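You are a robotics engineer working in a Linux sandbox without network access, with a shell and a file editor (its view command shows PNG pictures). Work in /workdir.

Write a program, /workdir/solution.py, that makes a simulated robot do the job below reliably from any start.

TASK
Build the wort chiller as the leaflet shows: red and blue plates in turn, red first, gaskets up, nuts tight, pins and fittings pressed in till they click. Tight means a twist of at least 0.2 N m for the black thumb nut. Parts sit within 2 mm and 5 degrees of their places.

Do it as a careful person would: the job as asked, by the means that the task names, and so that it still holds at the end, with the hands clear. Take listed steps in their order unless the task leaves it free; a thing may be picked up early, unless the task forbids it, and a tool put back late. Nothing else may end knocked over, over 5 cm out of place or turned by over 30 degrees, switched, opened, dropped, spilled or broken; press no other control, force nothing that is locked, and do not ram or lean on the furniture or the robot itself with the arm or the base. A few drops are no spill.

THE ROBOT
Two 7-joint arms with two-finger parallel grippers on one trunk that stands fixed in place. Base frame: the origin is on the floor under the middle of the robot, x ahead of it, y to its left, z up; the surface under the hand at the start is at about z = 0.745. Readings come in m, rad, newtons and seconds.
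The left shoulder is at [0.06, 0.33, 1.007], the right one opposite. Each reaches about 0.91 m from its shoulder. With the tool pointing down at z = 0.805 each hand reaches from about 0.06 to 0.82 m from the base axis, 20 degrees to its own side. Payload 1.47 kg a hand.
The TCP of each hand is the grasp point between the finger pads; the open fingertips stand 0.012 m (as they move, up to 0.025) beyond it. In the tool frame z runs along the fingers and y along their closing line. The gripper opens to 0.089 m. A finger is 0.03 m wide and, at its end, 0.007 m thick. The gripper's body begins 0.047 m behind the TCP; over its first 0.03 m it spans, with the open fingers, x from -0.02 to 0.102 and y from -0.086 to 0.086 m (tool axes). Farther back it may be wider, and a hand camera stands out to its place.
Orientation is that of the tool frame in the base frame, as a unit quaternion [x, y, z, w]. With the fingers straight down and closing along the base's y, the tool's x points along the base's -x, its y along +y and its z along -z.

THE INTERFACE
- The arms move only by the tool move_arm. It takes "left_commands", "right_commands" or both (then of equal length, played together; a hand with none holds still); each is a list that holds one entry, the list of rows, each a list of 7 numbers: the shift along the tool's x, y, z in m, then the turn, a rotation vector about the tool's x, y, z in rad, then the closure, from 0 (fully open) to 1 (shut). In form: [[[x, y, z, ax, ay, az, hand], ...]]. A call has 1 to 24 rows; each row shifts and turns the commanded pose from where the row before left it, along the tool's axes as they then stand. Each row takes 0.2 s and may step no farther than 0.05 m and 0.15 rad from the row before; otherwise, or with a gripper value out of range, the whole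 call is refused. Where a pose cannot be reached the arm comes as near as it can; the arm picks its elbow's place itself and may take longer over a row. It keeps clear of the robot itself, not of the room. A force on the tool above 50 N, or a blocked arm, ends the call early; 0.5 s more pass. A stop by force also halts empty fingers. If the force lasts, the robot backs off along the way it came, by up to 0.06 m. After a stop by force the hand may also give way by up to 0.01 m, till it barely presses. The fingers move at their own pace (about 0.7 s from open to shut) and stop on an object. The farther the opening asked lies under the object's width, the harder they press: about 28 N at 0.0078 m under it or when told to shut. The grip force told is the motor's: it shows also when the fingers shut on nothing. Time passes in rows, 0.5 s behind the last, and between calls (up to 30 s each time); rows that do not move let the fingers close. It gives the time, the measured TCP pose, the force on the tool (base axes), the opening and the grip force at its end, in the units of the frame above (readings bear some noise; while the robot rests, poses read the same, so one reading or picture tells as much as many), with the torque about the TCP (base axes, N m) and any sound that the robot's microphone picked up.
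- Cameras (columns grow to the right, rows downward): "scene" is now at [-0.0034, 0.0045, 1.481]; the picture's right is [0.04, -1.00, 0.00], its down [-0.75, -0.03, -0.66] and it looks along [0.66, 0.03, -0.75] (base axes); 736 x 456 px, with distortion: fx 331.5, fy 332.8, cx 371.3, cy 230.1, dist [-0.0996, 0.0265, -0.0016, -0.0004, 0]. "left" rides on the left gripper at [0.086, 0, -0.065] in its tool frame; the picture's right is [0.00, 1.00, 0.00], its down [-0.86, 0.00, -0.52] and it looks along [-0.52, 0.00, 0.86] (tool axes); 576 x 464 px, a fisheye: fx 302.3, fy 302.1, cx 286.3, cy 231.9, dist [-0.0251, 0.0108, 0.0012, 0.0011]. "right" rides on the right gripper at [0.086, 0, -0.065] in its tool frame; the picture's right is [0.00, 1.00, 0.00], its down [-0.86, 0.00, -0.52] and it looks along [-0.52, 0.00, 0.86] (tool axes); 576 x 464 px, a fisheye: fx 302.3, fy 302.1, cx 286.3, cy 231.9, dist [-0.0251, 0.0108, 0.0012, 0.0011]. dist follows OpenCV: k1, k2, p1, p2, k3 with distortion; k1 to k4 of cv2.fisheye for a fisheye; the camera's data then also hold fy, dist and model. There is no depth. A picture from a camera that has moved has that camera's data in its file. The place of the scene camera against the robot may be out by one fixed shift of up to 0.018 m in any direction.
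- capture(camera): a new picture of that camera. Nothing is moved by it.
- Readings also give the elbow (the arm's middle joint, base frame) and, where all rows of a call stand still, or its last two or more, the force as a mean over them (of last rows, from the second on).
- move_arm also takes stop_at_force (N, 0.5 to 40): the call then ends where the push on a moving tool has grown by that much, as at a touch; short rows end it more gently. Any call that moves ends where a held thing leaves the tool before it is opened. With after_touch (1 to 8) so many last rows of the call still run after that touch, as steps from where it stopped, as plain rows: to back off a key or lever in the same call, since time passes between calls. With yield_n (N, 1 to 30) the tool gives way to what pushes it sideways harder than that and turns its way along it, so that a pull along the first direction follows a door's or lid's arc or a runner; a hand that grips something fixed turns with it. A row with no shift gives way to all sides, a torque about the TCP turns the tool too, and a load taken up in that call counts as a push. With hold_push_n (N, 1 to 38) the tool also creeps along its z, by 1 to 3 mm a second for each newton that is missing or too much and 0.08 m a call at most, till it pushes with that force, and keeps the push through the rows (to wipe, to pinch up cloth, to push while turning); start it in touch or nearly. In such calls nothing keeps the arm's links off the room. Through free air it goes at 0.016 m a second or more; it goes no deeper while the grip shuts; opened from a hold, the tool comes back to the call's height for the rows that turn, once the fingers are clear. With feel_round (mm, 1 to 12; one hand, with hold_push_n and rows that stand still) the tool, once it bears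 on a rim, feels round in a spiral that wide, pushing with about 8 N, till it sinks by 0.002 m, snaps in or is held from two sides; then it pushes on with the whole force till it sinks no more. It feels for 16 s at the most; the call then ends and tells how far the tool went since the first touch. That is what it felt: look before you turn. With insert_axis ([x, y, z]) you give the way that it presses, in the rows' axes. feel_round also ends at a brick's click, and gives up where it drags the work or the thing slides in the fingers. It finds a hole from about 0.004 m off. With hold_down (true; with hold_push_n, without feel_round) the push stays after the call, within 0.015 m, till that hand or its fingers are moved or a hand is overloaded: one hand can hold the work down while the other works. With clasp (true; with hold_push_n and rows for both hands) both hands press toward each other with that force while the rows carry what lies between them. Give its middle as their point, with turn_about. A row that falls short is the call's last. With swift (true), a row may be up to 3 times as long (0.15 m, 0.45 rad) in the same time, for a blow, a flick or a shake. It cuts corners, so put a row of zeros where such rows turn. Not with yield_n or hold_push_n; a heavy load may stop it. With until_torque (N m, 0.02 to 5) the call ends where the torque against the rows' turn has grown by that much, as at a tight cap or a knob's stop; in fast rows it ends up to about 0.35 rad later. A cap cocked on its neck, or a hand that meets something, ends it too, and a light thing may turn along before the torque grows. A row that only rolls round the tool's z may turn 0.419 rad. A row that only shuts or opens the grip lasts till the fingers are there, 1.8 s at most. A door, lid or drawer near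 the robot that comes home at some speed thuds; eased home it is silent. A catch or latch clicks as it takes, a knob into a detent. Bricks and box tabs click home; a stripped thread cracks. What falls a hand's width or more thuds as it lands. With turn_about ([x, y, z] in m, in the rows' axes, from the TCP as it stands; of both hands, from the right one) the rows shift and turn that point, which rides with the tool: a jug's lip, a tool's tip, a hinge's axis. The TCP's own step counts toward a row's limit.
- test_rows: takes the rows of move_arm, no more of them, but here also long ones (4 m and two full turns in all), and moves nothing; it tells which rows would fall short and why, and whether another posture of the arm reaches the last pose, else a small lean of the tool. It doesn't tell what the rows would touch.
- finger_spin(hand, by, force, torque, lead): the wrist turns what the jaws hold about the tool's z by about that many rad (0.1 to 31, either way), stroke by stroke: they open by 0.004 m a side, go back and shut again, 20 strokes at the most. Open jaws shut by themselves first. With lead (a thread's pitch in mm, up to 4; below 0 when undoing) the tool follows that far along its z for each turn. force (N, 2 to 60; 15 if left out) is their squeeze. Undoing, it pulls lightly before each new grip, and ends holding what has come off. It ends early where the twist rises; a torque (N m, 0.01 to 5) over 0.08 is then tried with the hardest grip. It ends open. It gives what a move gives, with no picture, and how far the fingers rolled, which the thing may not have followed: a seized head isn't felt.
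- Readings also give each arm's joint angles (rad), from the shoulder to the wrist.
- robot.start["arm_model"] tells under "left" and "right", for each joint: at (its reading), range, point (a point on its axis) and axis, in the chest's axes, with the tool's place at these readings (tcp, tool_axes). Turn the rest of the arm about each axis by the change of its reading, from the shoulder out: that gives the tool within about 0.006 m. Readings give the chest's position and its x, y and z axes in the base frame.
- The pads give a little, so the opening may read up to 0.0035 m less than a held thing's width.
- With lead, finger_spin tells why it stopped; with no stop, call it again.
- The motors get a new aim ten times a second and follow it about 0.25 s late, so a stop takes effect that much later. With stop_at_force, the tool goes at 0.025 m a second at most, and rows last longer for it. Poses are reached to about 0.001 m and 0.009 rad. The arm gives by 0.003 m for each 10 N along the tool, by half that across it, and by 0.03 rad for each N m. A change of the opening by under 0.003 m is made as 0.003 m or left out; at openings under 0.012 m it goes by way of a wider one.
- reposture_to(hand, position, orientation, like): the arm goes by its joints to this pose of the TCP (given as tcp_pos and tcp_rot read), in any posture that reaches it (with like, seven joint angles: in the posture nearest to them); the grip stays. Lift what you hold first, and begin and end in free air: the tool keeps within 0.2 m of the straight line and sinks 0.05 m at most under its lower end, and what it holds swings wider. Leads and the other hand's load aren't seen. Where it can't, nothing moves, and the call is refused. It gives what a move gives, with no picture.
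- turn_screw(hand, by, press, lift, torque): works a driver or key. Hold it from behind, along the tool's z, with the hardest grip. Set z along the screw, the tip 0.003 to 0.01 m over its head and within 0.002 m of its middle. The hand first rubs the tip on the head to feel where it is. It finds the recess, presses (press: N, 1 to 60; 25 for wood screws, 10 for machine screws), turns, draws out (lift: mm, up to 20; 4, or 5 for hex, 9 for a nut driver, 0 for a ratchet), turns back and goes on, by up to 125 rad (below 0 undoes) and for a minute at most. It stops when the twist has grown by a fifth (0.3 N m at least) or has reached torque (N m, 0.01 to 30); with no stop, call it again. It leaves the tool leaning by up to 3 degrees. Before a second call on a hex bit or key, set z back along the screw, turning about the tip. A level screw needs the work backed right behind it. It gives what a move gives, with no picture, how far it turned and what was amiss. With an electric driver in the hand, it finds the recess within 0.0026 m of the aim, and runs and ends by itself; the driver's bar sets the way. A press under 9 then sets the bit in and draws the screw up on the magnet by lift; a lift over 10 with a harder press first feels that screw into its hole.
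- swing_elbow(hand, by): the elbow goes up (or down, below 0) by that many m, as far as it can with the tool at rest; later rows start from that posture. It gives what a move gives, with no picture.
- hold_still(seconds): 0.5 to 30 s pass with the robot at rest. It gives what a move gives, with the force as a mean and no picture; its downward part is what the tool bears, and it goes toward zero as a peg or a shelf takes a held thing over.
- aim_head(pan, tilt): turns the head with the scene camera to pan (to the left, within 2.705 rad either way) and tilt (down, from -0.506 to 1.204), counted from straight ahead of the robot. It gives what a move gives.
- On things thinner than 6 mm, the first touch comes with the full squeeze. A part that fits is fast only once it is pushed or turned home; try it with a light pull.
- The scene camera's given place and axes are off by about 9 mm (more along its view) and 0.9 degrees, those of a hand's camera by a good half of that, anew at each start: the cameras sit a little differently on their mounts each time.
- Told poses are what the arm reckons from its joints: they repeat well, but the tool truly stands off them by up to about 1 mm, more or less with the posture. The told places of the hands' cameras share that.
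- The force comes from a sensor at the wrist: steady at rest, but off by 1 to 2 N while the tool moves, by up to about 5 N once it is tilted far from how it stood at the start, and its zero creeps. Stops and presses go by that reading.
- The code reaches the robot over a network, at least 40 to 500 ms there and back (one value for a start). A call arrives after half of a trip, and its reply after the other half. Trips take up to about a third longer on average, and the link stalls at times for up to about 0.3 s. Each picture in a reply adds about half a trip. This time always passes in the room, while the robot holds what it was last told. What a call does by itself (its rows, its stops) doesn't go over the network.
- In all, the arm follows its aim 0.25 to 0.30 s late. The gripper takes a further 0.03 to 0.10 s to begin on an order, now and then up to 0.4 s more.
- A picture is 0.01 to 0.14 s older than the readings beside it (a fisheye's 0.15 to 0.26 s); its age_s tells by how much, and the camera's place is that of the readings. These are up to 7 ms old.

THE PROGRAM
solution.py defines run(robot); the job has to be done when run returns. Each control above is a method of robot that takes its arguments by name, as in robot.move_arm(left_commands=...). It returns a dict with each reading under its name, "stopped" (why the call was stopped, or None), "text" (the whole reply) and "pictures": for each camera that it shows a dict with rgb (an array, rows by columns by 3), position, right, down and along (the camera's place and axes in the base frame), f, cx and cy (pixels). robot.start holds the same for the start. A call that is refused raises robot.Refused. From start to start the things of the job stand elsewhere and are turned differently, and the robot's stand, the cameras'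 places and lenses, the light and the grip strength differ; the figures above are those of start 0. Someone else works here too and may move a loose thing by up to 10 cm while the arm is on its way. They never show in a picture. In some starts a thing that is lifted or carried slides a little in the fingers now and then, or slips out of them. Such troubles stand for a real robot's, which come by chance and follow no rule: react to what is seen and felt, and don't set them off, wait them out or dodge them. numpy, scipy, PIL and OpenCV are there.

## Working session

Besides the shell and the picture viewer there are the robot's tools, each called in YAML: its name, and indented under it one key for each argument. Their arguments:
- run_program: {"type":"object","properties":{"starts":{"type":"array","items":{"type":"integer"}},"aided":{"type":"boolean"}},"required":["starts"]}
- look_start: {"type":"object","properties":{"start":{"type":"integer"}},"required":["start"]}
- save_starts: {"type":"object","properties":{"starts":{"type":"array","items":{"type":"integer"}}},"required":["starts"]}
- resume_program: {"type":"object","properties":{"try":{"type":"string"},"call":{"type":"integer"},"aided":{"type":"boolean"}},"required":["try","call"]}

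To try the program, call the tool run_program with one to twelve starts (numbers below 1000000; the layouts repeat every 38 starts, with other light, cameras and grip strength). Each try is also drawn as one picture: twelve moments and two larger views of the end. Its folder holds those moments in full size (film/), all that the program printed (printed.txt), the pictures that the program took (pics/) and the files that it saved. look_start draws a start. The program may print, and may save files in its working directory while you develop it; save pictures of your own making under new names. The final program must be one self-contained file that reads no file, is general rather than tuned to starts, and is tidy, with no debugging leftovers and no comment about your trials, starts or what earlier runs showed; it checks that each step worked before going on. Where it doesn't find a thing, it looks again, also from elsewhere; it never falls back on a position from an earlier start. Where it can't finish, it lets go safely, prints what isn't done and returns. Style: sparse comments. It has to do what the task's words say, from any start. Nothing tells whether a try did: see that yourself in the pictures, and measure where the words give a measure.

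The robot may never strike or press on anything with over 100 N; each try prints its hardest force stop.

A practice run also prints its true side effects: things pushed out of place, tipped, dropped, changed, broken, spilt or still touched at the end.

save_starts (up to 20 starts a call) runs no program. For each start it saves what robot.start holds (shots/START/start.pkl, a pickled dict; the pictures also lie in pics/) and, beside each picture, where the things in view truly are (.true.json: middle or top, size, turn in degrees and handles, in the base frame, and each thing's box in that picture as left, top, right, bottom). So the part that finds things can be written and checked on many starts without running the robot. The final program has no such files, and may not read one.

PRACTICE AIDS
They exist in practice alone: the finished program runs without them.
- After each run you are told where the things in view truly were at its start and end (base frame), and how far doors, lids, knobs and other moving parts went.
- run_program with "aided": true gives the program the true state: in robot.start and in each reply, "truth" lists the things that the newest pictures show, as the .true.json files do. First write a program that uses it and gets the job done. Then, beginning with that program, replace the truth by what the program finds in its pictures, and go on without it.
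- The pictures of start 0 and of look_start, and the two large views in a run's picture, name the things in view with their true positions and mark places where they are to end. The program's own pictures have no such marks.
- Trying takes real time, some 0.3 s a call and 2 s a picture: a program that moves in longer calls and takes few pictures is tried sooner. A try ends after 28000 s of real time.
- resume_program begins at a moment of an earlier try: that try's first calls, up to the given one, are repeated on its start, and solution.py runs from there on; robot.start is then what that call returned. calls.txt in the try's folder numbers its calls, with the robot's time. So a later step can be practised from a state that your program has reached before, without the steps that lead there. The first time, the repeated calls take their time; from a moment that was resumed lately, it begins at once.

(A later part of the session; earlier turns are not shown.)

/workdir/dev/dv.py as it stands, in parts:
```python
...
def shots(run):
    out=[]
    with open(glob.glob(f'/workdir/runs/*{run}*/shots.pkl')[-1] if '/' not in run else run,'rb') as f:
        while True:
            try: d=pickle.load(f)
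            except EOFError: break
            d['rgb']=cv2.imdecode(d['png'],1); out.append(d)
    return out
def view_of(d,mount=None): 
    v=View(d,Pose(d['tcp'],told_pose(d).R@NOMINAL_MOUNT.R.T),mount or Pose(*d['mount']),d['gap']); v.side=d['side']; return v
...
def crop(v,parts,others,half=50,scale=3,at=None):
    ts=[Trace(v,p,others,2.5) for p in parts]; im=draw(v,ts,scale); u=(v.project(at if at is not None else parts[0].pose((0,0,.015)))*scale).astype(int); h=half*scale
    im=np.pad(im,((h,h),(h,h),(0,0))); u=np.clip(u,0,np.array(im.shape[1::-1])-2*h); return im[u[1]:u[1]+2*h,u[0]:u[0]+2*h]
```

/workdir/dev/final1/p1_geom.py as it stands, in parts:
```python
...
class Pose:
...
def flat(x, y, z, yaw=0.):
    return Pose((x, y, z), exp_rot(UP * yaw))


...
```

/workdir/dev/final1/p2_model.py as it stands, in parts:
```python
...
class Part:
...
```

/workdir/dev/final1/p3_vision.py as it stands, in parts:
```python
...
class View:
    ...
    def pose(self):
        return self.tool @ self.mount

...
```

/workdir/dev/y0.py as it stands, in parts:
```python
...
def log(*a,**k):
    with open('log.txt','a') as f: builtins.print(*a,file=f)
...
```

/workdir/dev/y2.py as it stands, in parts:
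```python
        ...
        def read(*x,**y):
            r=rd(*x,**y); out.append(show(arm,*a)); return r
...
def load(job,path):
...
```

```bash
cd /workdir/dev && cat sv.py; cat sh.py; cat dv.py; cat t44.py | head -30
```

```text
# sv.py RUN i j k ... : shots side by side
from dv import *
S=shots(sys.argv[1]); idx=list(map(int,sys.argv[2:])); ims=[cv2.putText(S[i]['rgb'][:,40:-40].copy(),str(i),(5,25),0,.8,(255,255,0),2) for i in idx]
while len(ims)%3 and len(ims)>3: ims.append(0*ims[0])
cv2.imwrite('/workdir/pics/m.png',np.vstack([np.hstack(ims[i:i+3]) for i in range(0,len(ims),3)])[...,::-1])
import sys,pickle,glob
from mont import mont
d=sorted(glob.glob('/workdir/runs/*'))[-1] if sys.argv[1]=='-' else glob.glob('/workdir/runs/%s*'%sys.argv[1])[0]
S=pickle.load(open(d+'/shots.pkl','rb')); print([(i,c['name']) for i,c in enumerate(S)])
k=[int(a) for a in sys.argv[2].split(',')] if len(sys.argv)>2 else range(len(S))
mont([S[i]['rgb'] for i in k],3,labels=['%d %s'%(i,S[i]['name']) for i in k],scale=float(sys.argv[3]) if len(sys.argv)>3 else 1)
import pickle, sys, time, json, glob
for _f in sorted(glob.glob('/workdir/dev/p[0-9]*.py')): exec(compile(open(_f).read(),_f,'exec'))
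from mont import mont
np.set_printoptions(precision=3, suppress=True, linewidth=160)
NOM=Pose((0.0863,0,-0.0648),np.array([[0,1,0],[-0.8557,0,-0.5175],[-0.5175,0,0.8557]]).T/1.0)
u,_,vt=np.linalg.svd(NOM.R); NOM.R=u@vt
def draw(view, traces, scale=2, gamma=0.8):
    im=cv2.resize((255*(view.data['rgb']/255.)**gamma).astype(np.uint8),None,fx=scale,fy=scale,interpolation=cv2.INTER_CUBIC)
    for t in traces:
        if not len(t): continue
        for u,g in zip(view.project(t.part.pose(t.local)),t.agreement()):
            x,y=np.round((u+0.5)*scale-1).astype(int)
            im[y:y+2,x:x+2]=(0,255,0) if g else (255,0,255)
    return im
def truth(s):
    d={}
    for c in ['scene','left','right']:
        for t in json.load(open(f'/workdir/shots/{s%38}/pics/000_{c}.true.json'))['things']: d[(t['name'],tuple(t['centre']))]=t
    K={'chiller base':'base','red chiller plate':'red plate','blue chiller plate':'blue plate','chiller cover plate':'cover','brass guide pin':'pin','black thumb nut':'nut'}
    return [Part(K[t['name']],flat(*t['centre'][:2],t['foot_top_z'][0],np.radians(t['yaw']))) for t in d.values()]
def oldview(c,mount=NOM):
    return View(c,Pose(c['tcp'],told_pose(c).R@NOM.R.T),mount,c['gap'])
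from scipy.spatial import cKDTree
def regress(fn, x0, pairs, others, free, prior=1.0, reaches=(4,3,2.5,2.5), bias=True):
    """fit shape parameters (mm) together with the freedoms; fn(params, view) -> shape"""
    x=np.array(x0,float); b=0.
    for reach in reaches:
        for v,p in pairs: p.shape=fn(x,v)
        if free: refine(pairs,others,free,[reach])
        n=len(x)+1; N=n+6*len(free); rows=[]
        for v,p in pairs:
            t=Trace(v,p,others,2.0)
            if len(t)<6: continue
            t.measure(reach); r,g=t.residual(); eye=p.pose.inv()(v.pose.p); step=max(2.0*norm(p.pose.p-v.pose.p)/v.focal[0],0.8*MM)
            pts=lambda sh: np.vstack([s.edges(eye,step)[0] for s in sh if s.traced])
            A=pts(p.shape); idx=cKDTree(A).query(t.local)[1]; J=np.zeros((len(t),N))
            for k in range(len(x)):
                B=pts(fn(x+1e-7*np.eye(len(x))[k],v))
                if len(B)!=len(A): B=2*A-pts(fn(x-1e-7*np.eye(len(x))[k],v))
                J[:,k]=(((B-A)[idx]/1e-7)@p.pose.R.T*g).sum(1)
            J[:,len(x)]=-1*bias
            for k,f in enumerate(free):
                j=f.jacobian(t,g)
                if j is not None: J[:,n+6*k:n+6*k+6]=j
            rows.append((J,r,t.weight))
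        J,r,w0=(np.concatenate(a) for a in zip(*rows))
        P=np.r_[[1/prior**2]*len(x),10,np.concatenate([f.sigma**-2 for f in free]+[[]])]; X=np.r_[x-x0,0,np.concatenate([f.x for f in free]+[[]])]
        d=np.zeros(N)
        for it in range(5):
            w=0.5*w0/(1+((r+J@d)/(0.2*reach))**2); H=J.T@(J*w[:,None])+np.diag(P); d=-np.linalg.solve(H,J.T@(w*r)+P*X)
        x=x+d[:len(x)]; b=d[len(x)]
        for k,f in enumerate(free): f.x=f.x+d[n+6*k:n+6*k+6]; f.apply()
    for v,p in pairs: p.shape=fn(x,v)
    print('params',x,'sd',np.sqrt(np.diag(np.linalg.inv(H)))[:len(x)],'bias %.2f med %.2f n %d'%(b,np.median(abs(r+J@d)[w0>.3]),len(r)))
    return x
def start(s): return pickle.load(open(f'/workdir/shots/{s}/start.pkl','rb'))
def start_views(s):
    st=start(s); out=[View(st['pictures']['scene'])]
    for c in ('left','right'):
        d=st['pictures'][c]; out.append(View(d,Pose(st[c+'_tcp_pos'],told_pose(d).R@NOMINAL_MOUNT.R.T),NOMINAL_MOUNT,st[c+'_finger_gap']))
    return out
def shots(run):
    out=[]
    with open(glob.glob(f'/workdir/runs/*{run}*/shots.pkl')[-1] if '/' not in run else run,'rb') as f:
        while True:
            try: d=pickle.load(f)
            except EOFError: break
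            d['rgb']=cv2.imdecode(d['png'],1); out.append(d)
    return out
def view_of(d,mount=None): 
    v=View(d,Pose(d['tcp'],told_pose(d).R@NOMINAL_MOUNT.R.T),mount or Pose(*d['mount']),d['gap']); v.side=d['side']; return v
def survey14(s):
    CAL=pickle.load(open('/workdir/dev/cal14.pkl','rb'))
    return [view_of(d,Pose(*CAL[s,d['side']])) for d in shots(f'014_start{s}')[2:]], (flat(0.8,0.01,0.745) if s!=49 else flat(.573,-.562,0.745,-PI/4))
def crop(v,parts,others,half=50,scale=3,at=None):
    ts=[Trace(v,p,others,2.5) for p in parts]; im=draw(v,ts,scale); u=(v.project(at if at is not None else parts[0].pose((0,0,.015)))*scale).astype(int); h=half*scale
    im=np.pad(im,((h,h),(h,h),(0,0))); u=np.clip(u,0,np.array(im.shape[1::-1])-2*h); return im[u[1]:u[1]+2*h,u[0]:u[0]+2*h]
from dv import *
run=sys.argv[1]; S=shots(run)
class U(pickle.Unpickler):
    def persistent_load(s,i):
        a=pickle.loads(i[1])
        if i[0]=='pose': return Pose(*a)
        p=Part(a[0],Pose(*a[1:3])); p.level,p.stray=a[3:]; return p
d=U(open(glob.glob(f'/workdir/runs/*{run}*/state_22.pkl')[0],'rb')).load(); B=d['built']; base=B[0]
V=[view_of(s) for s in S[-2:]]
for p in B:
    if p.kind in ROUND and p.kind!='pin':
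        out=[]
        for v in V:
            q=Part(p.kind,p.pose); g=fit([v],[q],[b for b in B if b is not p],(0.3,0.3,3,0.5,0.5,0)); out.append('%.2f z%.1f'%(g,(q.pose.p[2]-base.pose.p[2])*1e3))
        print(p.kind,p.pose.p,out)
cv2.imwrite('/workdir/pics/m.png',np.hstack([cv2.resize(s['rgb'][:330,100:-100],None,fx=2,fy=2,interpolation=cv2.INTER_CUBIC) for s in S[-2:]])[...,::-1])
```

```bash
cd /workdir/dev && sed -i 's/^from mont import mont/from mont import mont\n_vi=View.__init__\ndef _init(s,data,*a,**k): _vi(s,data,*a,**k); s.data=data\nView.__init__=_init/' dv.py && cat > t55.py <<'E'
from dv import *
import re
def state(run,k):
    class U(pickle.Unpickler):
        def persistent_load(s,i):
            a=pickle.loads(i[1])
            if i[0]=='pose': return Pose(*a)
            p=Part(a[0],Pose(*a[1:3])); p.level,p.stray=a[3:]; return p
    return U(open(f'/workdir/runs/{run}/state_{k}.pkl','rb')).load()
if __name__=='__main__':
  ims=[]
  for run,i in (('031_start446',94),('031_start433',100),('031_start425',94),('031_start467',99),('031_start427',80),('031_start432',79),('031_start453',112),('031_start425',104)):
    S=shots(run); v=view_of(S[i]); L=open(f'/workdir/runs/{run}/log.txt').read()
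    m=re.findall(r'fit (nut|\w+ fitting) v\[%d\] q([\d.]+) p\[(.*?)\]'%i,L)[-1]; p=Part(m[0],flat(*map(float,m[2].split()))); print(run,m)
    B=[b for b in state(run,18)['built'] if b.kind!='nut']
    ims.append(crop(v,[p],B,half=55,scale=3,at=p.pose((0,0,.01))))
  cv2.imwrite('/tmp/a.png',np.vstack([np.hstack(ims[:4]),np.hstack(ims[4:])])[...,::-1])
E
python t55.py
```

```text
031_start446 ('nut', '0.45', ' 0.6649 -0.0671  0.8117')
031_start433 ('nut', '0.47', ' 0.7097 -0.0409  0.812 ')
031_start425 ('nut', '0.57', ' 0.6618 -0.0629  0.8116')
031_start467 ('nut', '0.58', ' 0.5326 -0.4049  0.8127')
031_start427 ('nut', '0.39', ' 0.6321 -0.0726  0.8174')
031_start432 ('nut', '0.44', '0.6957 0.0918 0.8177')
031_start453 ('blue fitting', '0.39', '0.6164 0.0479 0.8131')
031_start425 ('red fitting', '0.39', ' 0.6428 -0.021   0.8118')
```

View /tmp/a.png

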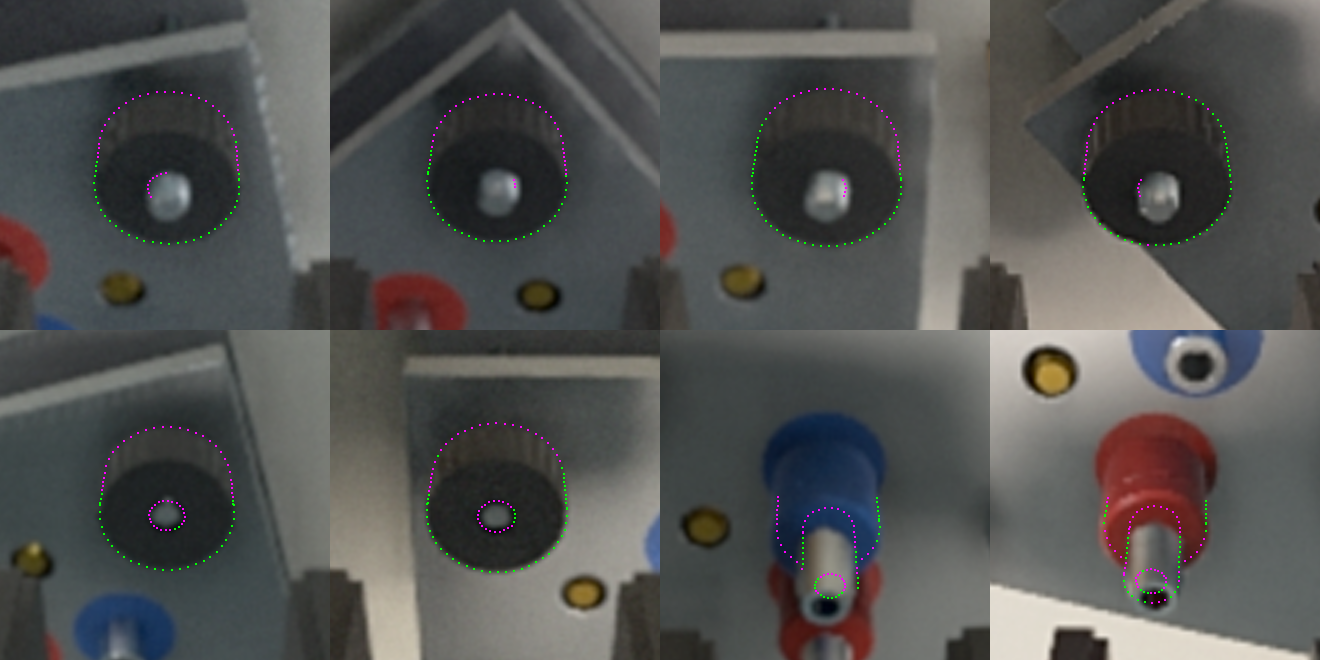

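```bash
cd /workdir/dev && ls && cat build.sh && cat p8_job.py
```

```text
S4.pkl
ba.py
build.sh
cal14.pkl
calib_test.py
drops.py
dry.py
dv.py
e1.py
e2.py
ed.py
exp1.py
exp2.py
exp3.py
fake.py
final1
fit38.pkl
found20.pkl
lg.sh
lg2.sh
lib0.py
lib1.py
mont.py
mount0.pkl
old6
old7
old8
old9
p1_geom.py
p2_model.py
p3_vision.py
p3b_search.py
p3c_hunt.py
p4_motion.py
p5_bench.py
p6_stock.py
p7_hands.py
p8_job.py
p9_run.py
sh.py
sv.py
t1.py
t10.py
t11.py
t12.py
t13.py
t14.py
t15.py
t16.py
t17.py
t18.py
t19.py
t2.py
t20.py
t21.py
t22.py
t23.py
t24.py
t25.py
t26.py
t27.py
t28.py
t29.py
t3.py
t30.py
t31.py
t32.py
t33.py
t34.py
t35.py
t36.py
t37.py
t38.py
t39.py
t4.py
t40.py
t41.py
t42.py
t43.py
t44.py
t45.py
t46.py
t47.py
t48.py
t49.py
t5.py
t50.py
t51.py
t52.py
t53.py
t54.py
t55.py
t6.py
t7.py
t8.py
t9.py
x0.py
x10.py
x4.py
x5.py
x6.py
x7.py
x8.py
x9.py
y0.py
y1.py
y10.py
y2.py
y3.py
y4.py
y5.py
y6.py
y7.py
y8.py
y9.py
z_12.py
z_skip.py
#!/bin/bash
# build.sh [extra files]: solution.py = p*_*.py (+ extras)
cd /workdir/dev
python - "$@" <<'PY'
import glob,sys
fs=sorted(glob.glob('p[0-9]*.py'))+sys.argv[1:]
open('/workdir/solution.py','w').write('\n\n\n'.join(open(f).read().strip('\n') for f in fs)+'\n')
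PY
python -m py_compile /workdir/solution.py && wc -l /workdir/solution.py
# ---------------------------------------------------------------- the job

PIN_TOP, NUT_GAP, ROLL, TIGHT = 68 * MM, 0.033, 2.85, 0.23
RUN_DOWN, MOST_STROKES = 5, 11
# where else to try a plate that rests on a pin: along, across (mm) and turned (rad)
NUDGES = [(0, 0, 0), (1.2, 0, 0), (-1.2, 0, 0), (0, 0, 0.016), (0, 0, -0.016), (0, 1.2, 0), (0, -1.2, 0)]


class Job(Hands):
    def fit_built(self, views, pose):
        """Fits what has been built so far as one body, from a pose of the base; tells whether it is there."""
        marks, before = [p for p in self.built if p.kind in ('base', 'cover')], self.base.pose
        self.move_built(flat(*pose.p[:2], TABLE_Z, pose.yaw))
        first, loads = self.base.pose, [a.load for a in self.arms if a.load]
        good = fit(views, marks, self.things + loads, (3, 3, 0.4, 0.1, 0.1, 2), (8, 4, 2.5, 2.5))
        self.move_built(self.base.pose, first, marks)
        if good < 0.5:
            self.move_built(before)
        return good >= 0.5

    def find_base(self):
        """Looks for the base, or for what lies on top of it, round the place where it was."""
        before, views = self.base.pose, self.look_at(self.base.pose.p)
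        top = [p for p in self.built if p.kind not in ROUND][-1]
        found = candidates(views, top.kind, Pose(before.p, self.table.R), (0.24, 0.24), 5, level=top.pose.p[2])
        poses = [before] + [part.pose for _, part in found]
        return any(self.fit_built(views, flat(*p.p, before.yaw + wrap(p.yaw - before.yaw, PI))) for p in poses)

    def locate(self, view):
        """Finds the base afresh, then the lean of each bare pin."""
        others = self.things + [a.load for a in self.arms if a.load]
        if sum(len(Trace(view, p, others)) for p in self.built if p.kind in ('base', 'cover')) < 30:
            return
        if not self.fit_built([view], self.base.pose):
            self.rise(self.active)
            if self.loaded:
                self.search(self.set_down(self.loaded))
            raise Trouble('the base has moved' if self.find_base() else 'the base is not where it was')
        bare = family(self.built[-1].kind) in ('pin', 'plate')
        for pin in [p for p in self.built if p.kind == 'pin' and bare]:
            before, ray = pin.pose, pin.pose((0, 0, PIN_L)) - view.pose.p
            pivot = flat(*before((0, 0, 6 * MM)), np.arctan2(ray[1], ray[0]))
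            end_on = norm(ray[:2]) < -0.5 * ray[2]
            good = fit([view], [pin], others, (0.15, 0.15, 0, 2, 2 * end_on, 0), frame=pivot)
            if good < SURE or pin.pose.tilt > 0.06:
                pin.pose = before

    def move_built(self, pose, before=None, but=()):
        change = pose @ (before or self.base.pose).inv()
        for part in self.built:
            if part not in but:
                part.pose = change @ part.pose

    def measure_load(self, arm, view):
        """Finds how the load sits between the pads, also when it has slid down."""
        part = arm.load
        pads = flat(*view.tool((0, 0, 0.015)), heading(view.tool))
        cant = np.degrees(abs(arm.hold.R[1, 2]))
        sigma = (1.5, 0.3, 1, 0.4 + cant, 3, 2 if part.kind == 'cover' else 0.5)
        if part.kind in ROUND:
            sigma = (0.6, 0.3, 0.6, 0.3, 0.7, 0)
        best = (0.45, view.tool @ arm.hold)
        for z, pitch in [(0, 0), *product((-4 * MM, -8 * MM), (0, 0.08, -0.08))]:
            part.pose = pads @ Pose(UP * z, exp_rot([0, pitch, 0])) @ pads.inv() @ view.tool @ arm.hold
            good = fit([view], [part], self.things, sigma, (5, 3, 2.5), pads)
            best = max(best, (good + 20 * z - 0.5 * abs(pitch), part.pose), key=lambda b: b[0])
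            if best[0] > 0.75 or not (good or z):
                break
        part.pose, arm.hold = best[1], view.tool.inv() @ best[1]
        slide = arm.first_hold.inv() @ arm.hold
        by_the_rim = 'plate' in part.kind and arm.hold.inv()(UP * fingertip(arm.width))[2] > -MM
        if slide.tilt > 0.12 or norm(slide.p) > 9 * MM or by_the_rim and slide.p[2] < -2.2 * MM:
            arm.seat = None
            raise Trouble(f'the {part.kind} has slid in the hand')

    def over(self, arm, seat, height):
        return (upright(self.base.pose) @ seat).raised(height) @ arm.hold.inv()

    def viewpoint(self, arm, seat, height):
        """Where to hold the load, over its seat or a wide one somewhat off it, so that the base shows."""
        goal = self.over(arm, seat, height)
        if arm.load.kind in ROUND:
            return goal
        quarter = [(STUD_X, STUD_Y, STUD_TOP), (0.1, 0.05, 0.025), (PIN_X - 4 * MM, 0, PIN_TOP + MM),
                   (PIN_X, 0, PIN_TOP + MM)]
        marks = self.base.pose([(x * i, y * j, z) for i, j in CORNERS for x, y, z in quarter])
        axis, offsets = (1, (45, 60)) if arm.load.kind == 'cover' else (0, (24, 36, 48))
        options = [goal.shifted(self.base.pose.R[:, axis] * d * MM * k) for d in offsets for k in (1, -1)]
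        options = [g for g in options if arm.posture(g) is not None and self.clearance(g(self.bulk(arm))) > 2.5 * MM]
        return max(options, default=goal, key=lambda g: arm.preview(g).shows(marks, [Part(arm.load.kind, g @ arm.hold)])
                   @ (0.1 / norm(marks - g(arm.mount.p))) - 20 * norm(g.p - goal.p))

    def sight(self, arm):
        view = arm.look()
        self.measure_load(arm, view)
        self.locate(view)

    def beside(self, arm, seat):
        return norm((arm.load.pose.p - self.base.pose(seat.p))[:2])

    def left_to_go(self, arm, seat):
        return arm.load.pose.p[2] - self.base.pose(seat.p)[2]

    def release(self, arm, seat, rise):
        """Lets go of a part on its seat, and looks whether it has stayed there."""
        part, height = arm.load, self.left_to_go(arm, seat)
        arm.load = None
        arm.grip(arm.width + 9 * MM)
        arm.aim = arm.pose
        arm.move(arm.aim.raised(rise))
        view, place, others = arm.look(), self.base.pose @ seat, list(self.things)
        part.pose, part.home = place, arm.clicked
        self.built.append(part)
        if part.kind in ROUND:
            guesses = [Part(part.kind, place.raised(z)) for z in (0, height / 2, height)]
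            there = arm.clicked or any(fit([view], [p], others, (1, 1, 2, 0.5, 0.5, 0)) > 0.3 for p in guesses)
        else:
            good = fit([view], [part], others, (2, 2, 2, 0.7, 0.7, 1.5))
            there = good > 0.5 and abs(part.pose.p[2] - place.p[2]) < 2.8 * MM and part.pose.tilt < 0.03
        if not there:
            self.forget(part)
            raise Lost(f'the {part.kind} does not sit in its place', place.p)
        self.locate(view)

    def stack(self, kind, level):
        """Lays a plate or the cover over the pins."""
        seat = flat(0, 0, BASE_H + level * PLATE_H)
        if not (arm := self.fetch(kind, seat)):
            return
        seat = arm.seat
        clear = STUD_TOP - seat.p[2]
        entry, enough = (clear, 4 * MM) if kind == 'cover' else (PIN_TOP - seat.p[2], 9.5 * MM)
        self.travel(arm, self.viewpoint(arm, seat, clear + 0.022))
        self.sight(arm)
        for x, y, turn in NUDGES:
            near = self.viewpoint(arm, seat, entry + 7 * MM)
            if not arm.move(Pose((*near.p[:2], arm.aim.p[2]), near.R), near, stop_at_force=5):
                raise Trouble(f'the {kind} met something over the base')
            self.sight(arm)
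            a, b = self.base.pose.inv()([p.pose((0, 0, PIN_L)) for p in self.built if p.kind == 'pin'])
            tips = Pose() if kind == 'cover' else flat(*(a + b)[:2] / 2, 0, (a - b)[1] / (a - b)[0])
            aim = flat(x * MM, y * MM, 0, turn) @ tips @ seat
            arm.move(self.over(arm, aim, entry + 7 * MM))
            arm.settle(self.over(arm, aim, entry + 3 * MM))
            error = arm.aim.p - self.over(arm, aim, entry + 3 * MM).p + 0.5 * MM * arm.inward
            if arm.lower(8 * MM, 3, step=1.5 * MM):
                arm.move(self.over(arm, aim if kind == 'cover' else seat, -4 * MM).shifted(error), stop_at_force=4.5)
            if self.left_to_go(arm, seat) < enough:
                break
            if not arm.move(arm.aim.raised(entry + 7 * MM - self.left_to_go(arm, seat)), stop_at_force=6):
                break
        else:
            arm.seat = None
            raise Trouble(f'the {kind} does not go over the pins')
        self.release(arm, seat, 0.035 + clear)

    def enter_hole(self, arm, seat, force):
        """Lowers a small part till it has gone in, or over, by a few millimetres."""
        kind = arm.load.kind
        clear, taken = np.array(ENTRIES[family(kind)]) * MM
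        for _ in range(3):
            self.travel(arm, self.viewpoint(arm, seat, clear + 0.026))
            self.sight(arm)
            arm.settle(self.over(arm, seat, clear + 4 * MM))
            arm.lower(clear + 6 * MM, force, yield_n=1.5)
            if self.left_to_go(arm, seat) > taken - MM and not arm.clicked:
                arm.read(arm.send([[0] * 6 + [arm.closure]], hold_push_n=8, feel_round=4,
                                  insert_axis=(-arm.pose.R[2]).tolist()))
            if self.left_to_go(arm, seat) < taken and self.beside(arm, seat) < 4 * MM or arm.clicked:
                return
            arm.move(arm.aim.raised(clear + 0.015 - self.left_to_go(arm, seat)))
        arm.seat = None
        raise Trouble(f'the {kind} does not find its place')

    def press_in(self, kind, seat):
        if arm := self.fetch(kind, seat):
            self.enter_hole(arm, arm.seat, 5)
            arm.press(15, self.left_to_go(arm, seat) + 1.5 * MM)
            if kind == 'pin' and arm.clicked:
                arm.settle(self.over(arm, arm.seat, self.left_to_go(arm, seat)))
            self.release(arm, arm.seat, 0.05)
        part = self.seated(kind, seat)
        if not part.home:
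            self.push(part)

    def push(self, part):
        """Presses on a part's top with the shut fingers till it clicks, or is as far down as it goes."""
        arm, touch = self.poke(part, [part.pose(UP * part.top)], 0.015 if part.kind == 'thermometer' else 4 * MM)
        if arm is None:
            raise Hopeless(f'no hand can press the {part.kind} home')
        self.travel(arm, self.aloft(arm, touch.raised(0.02)))
        arm.grip(0)
        arm.settle(touch.raised(0.018))
        arm.clicked = False
        arm.lower(0.02, 4)
        force = arm.press(38, arm.pose.p[2] - touch.p[2] + 3 * MM)
        height = arm.pose.p[2] - touch.p[2]
        arm.move(touch.raised(0.03))
        if not (arm.clicked or force > 30 and abs(height) < MM):
            self.forget(part)
            raise Lost(f'the {part.kind} has not clicked', part.middle)

    def put_nut(self, seat):
        if arm := self.fetch('nut', seat):
            self.enter_hole(arm, arm.seat, 4)
            self.release(arm, arm.seat, 0.045)

    def stance(self, foot):
        """An arm, and the lean, with which the wrist can roll round and round over a nut."""
        for lean in np.radians([0, 2, 4, 6, 9]):
            for arm in sorted(self.arms, key=lambda a: norm(a.shoulder - foot) + 0.02 * (a is not self.active)):
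                R = pointing(arm.bearing(foot), lean)
                q = arm.posture(Pose(foot + UP * 0.1 - R[:, 2] * fingertip(0.024), R))
                if q is not None:
                    return arm, R, lean
        raise Trouble('a nut is out of reach')

    def tighten(self, corner, fully=True):
        """Makes a nut tight, or only runs it down to just over the cover; tells whether it was loose."""
        stud = flat(corner[0] * STUD_X, corner[1] * STUD_Y, STACK_TOP + COVER_H)
        nut = min(self.known('nut'), key=lambda p: norm(p.pose.p - self.base.pose(stud.p)))
        arm, R, lean = self.stance(self.base.pose(stud.p))
        place = lambda: Pose(self.base.pose(stud.p) + UP * (4.5 * MM + 0.024 * lean) - R[:, 2] * fingertip(0.024)
                             + R[:, 0] * 7 * MM * lean, R)
        self.travel(arm, place().raised(0.045))
        arm.grip(NUT_GAP)
        self.locate(arm.look())
        arm.settle(place().raised(0.022))
        if not arm.move(place(), stop_at_force=5):
            raise Trouble('the fingers do not go round a nut')
        strokes = self.screw(arm, place().p[2], MOST_STROKES if fully else RUN_DOWN)
        if strokes == MOST_STROKES:
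            raise Trouble('a nut does not get tight')
        arm.grip(NUT_GAP)
        arm.aim = arm.pose
        arm.move(arm.aim.raised(0.045))
        view = arm.look()
        nut.pose = self.base.pose @ stud.raised(0 if fully else MM)
        self.locate(view)
        good = fit([view], [nut], self.things, (0.7, 0.7, 3, 0.5, 0.5, 0))
        if good < 0.4 or nut.pose.p[2] - self.base.pose(stud.p)[2] > (2.5 if fully else 3.7) * MM:
            raise Trouble('a nut is not down on the cover')
        return strokes > 0

    def screw(self, arm, height, most):
        """Strokes of the wrist, till the nut resists right from the start of one; gives how many turned it."""
        for stroke in range(most):
            sunk = height - arm.pose.p[2]
            arm.roll(arm.sign * arm.q[6] - ROLL, NUT_GAP, 0.6 * sunk * (abs(sunk) > 1.2 * MM))
            arm.roll(2 * ROLL, 0, until_torque=TIGHT)
            if arm.stopped:
                turned = ROLL - arm.sign * arm.q[6]
                arm.roll(0.8 if turned < 1 else 2 * ROLL - turned, 0)
                if turned < 1:
                    return stroke
        return most

    def tighten_all(self):
        """Goes round crosswise till all four nuts are tight at once."""
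        firm = 0
        for corner in CORNERS * 4:
            firm = 1 if self.attempt(partial(self.tighten, corner)) else firm + 1
            if firm == 4:
                return
        raise Trouble('the nuts do not stay tight')

    def recover(self, trouble):
        """Gets the hand clear, and finds what has been lost."""
        arm = self.active
        if arm and arm.load:
            self.rise(arm)
        elif arm:
            self.let_go(arm)
        if isinstance(trouble, Lost):
            self.search(trouble.place)
            if self.lacking():
                self.sweep_again(0)

    def attempt(self, step):
        trouble = None
        for _ in range(7):
            try:
                if trouble:
                    self.recover(trouble)
                return step()
            except Hopeless:
                raise
            except (Trouble, self.robot.Refused) as latest:
                print(f'Setback: {latest}.')
                if self.loaded and str(latest) == str(trouble):
                    self.loaded.seat = None
                trouble = latest
        raise Hopeless(str(trouble))

    def withdraw(self, arm):
        """Sets down what a hand still holds, and takes the arm away."""
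        with suppress(Trouble):
            if arm.load:
                self.rise(arm)
                self.set_down(arm)
        with suppress(Trouble):
            if arm.load:
                arm.lower(0.25, 4)
        if self.desk and arm is self.active:
            self.let_go(arm)
            self.swing(arm, self.parking(arm))

    def steps(self):
        yield 'finding the parts', self.survey
        for seat in SEATS['pin']:
            yield 'a guide pin', partial(self.press_in, 'pin', seat)
        for level in range(8):
            yield f'plate {level + 1}', partial(self.stack, ('red plate', 'blue plate')[level % 2], level)
        yield 'the cover', partial(self.stack, 'cover', 8)
        for seat in SEATS['nut']:
            yield 'putting on a nut', partial(self.put_nut, seat)
        # a lone tight nut would lever the cover up, so the one across from it has to be down first
        yield 'running down a nut', partial(self.tighten, CORNERS[1], fully=False)
        yield 'tightening the nuts', self.tighten_all
        for kind in ('red fitting', 'blue fitting', 'thermometer'):
            for seat in SEATS[kind]:
                yield f'a {kind}', partial(self.press_in, kind, seat)
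```

```bash
cd /workdir/dev && python - <<'E'
s=open('p8_job.py').read()
a="if good < 0.4 or nut.pose.p[2]"
assert s.count(a)==1
s=s.replace(a,"if good < 0.3 or nut.pose.p[2]")
a="(1, 1, 2, 0.5, 0.5, 0)) > 0.3 for p"
assert s.count(a)==1
open('p8_job.py','w').write(s)
E
./build.sh && awk 'length>120' /workdir/solution.py | wc -l; grep -nE "open\(|pickle|truth|imwrite|np\.load|np\.save|os\.|environ" /workdir/solution.py; grep -n "#" /workdir/solution.py; python -m pyflakes /workdir/solution.py 2>&1 | head; md5sum /workdir/solution.py; cat p9_run.py; mkdir -p final2 && cp /workdir/solution.py final2/ && cp p[0-9]*.py final2/
```

```text
1953 /workdir/solution.py
0
44:        return Pose(self(other.p), 1.5 * R - 0.5 * R @ R.T @ R)  # keeps the axes square
84:# ---------------------------------------------------------------- the parts, as boxes and cylinders
94:# where the small, round parts go, in the frame of the base
289:# ---------------------------------------------------------------- pictures and edge fits
534:# ---------------------------------------------------------------- searching for things
537:# kind: height of its foot over the table, height of the face looked at (mm), turns to try (degrees), cues
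636:# ---------------------------------------------------------------- searching for a part that may lie any way
638:# the tilts (degrees) at which the small parts come to rest
667:        if cue == STEEL:  # steel only stands out against the bare table
763:# ---------------------------------------------------------------- the arms
765:STRETCH = 0.644  # shoulder to wrist, with the elbow still a little bent
944:# ---------------------------------------------------------------- the table and the ways over it
1079:# ---------------------------------------------------------------- keeping track of the parts
1084:# heights over the seat at which a small part is still clear, and at which it has surely been taken (mm)
1087:# the quality of a fit, or else the support, that shows a fallen part
1297:# ---------------------------------------------------------------- taking parts, and setting them down
1299:# width in the grip, opening on the way there, height of the fingertips over the part's foot (mm)
1303:# the tilts (degrees) at which a part may be set down, if not just upright
1411:        if part.kind == 'cover':  # held lengthwise it hides most of the base
1617:# ---------------------------------------------------------------- the job
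1621:# where else to try a plate that rests on a pin: along, across (mm) and turned (rad)
1933:        # a lone tight nut would lever the cover up, so the one across from it has to be down first
python3.13: No module named pyflakes
13e0d608156848dc7ebf54e032fa7fc9  /workdir/solution.py
def run(robot):
    job = Job(robot)
    steps = list(job.steps())
    for k, (name, step) in enumerate(steps):
        try:
            job.attempt(step)
        except Exception as trouble:
            print(f'Stopped: {trouble}. Not done: ' + ', '.join(name for name, _ in steps[k:]) + '.')
            break
    else:
        print('The chiller is built.')
    with suppress(Trouble, robot.Refused):
        job.withdraw(job.loaded or job.active or job.arms[0])
```

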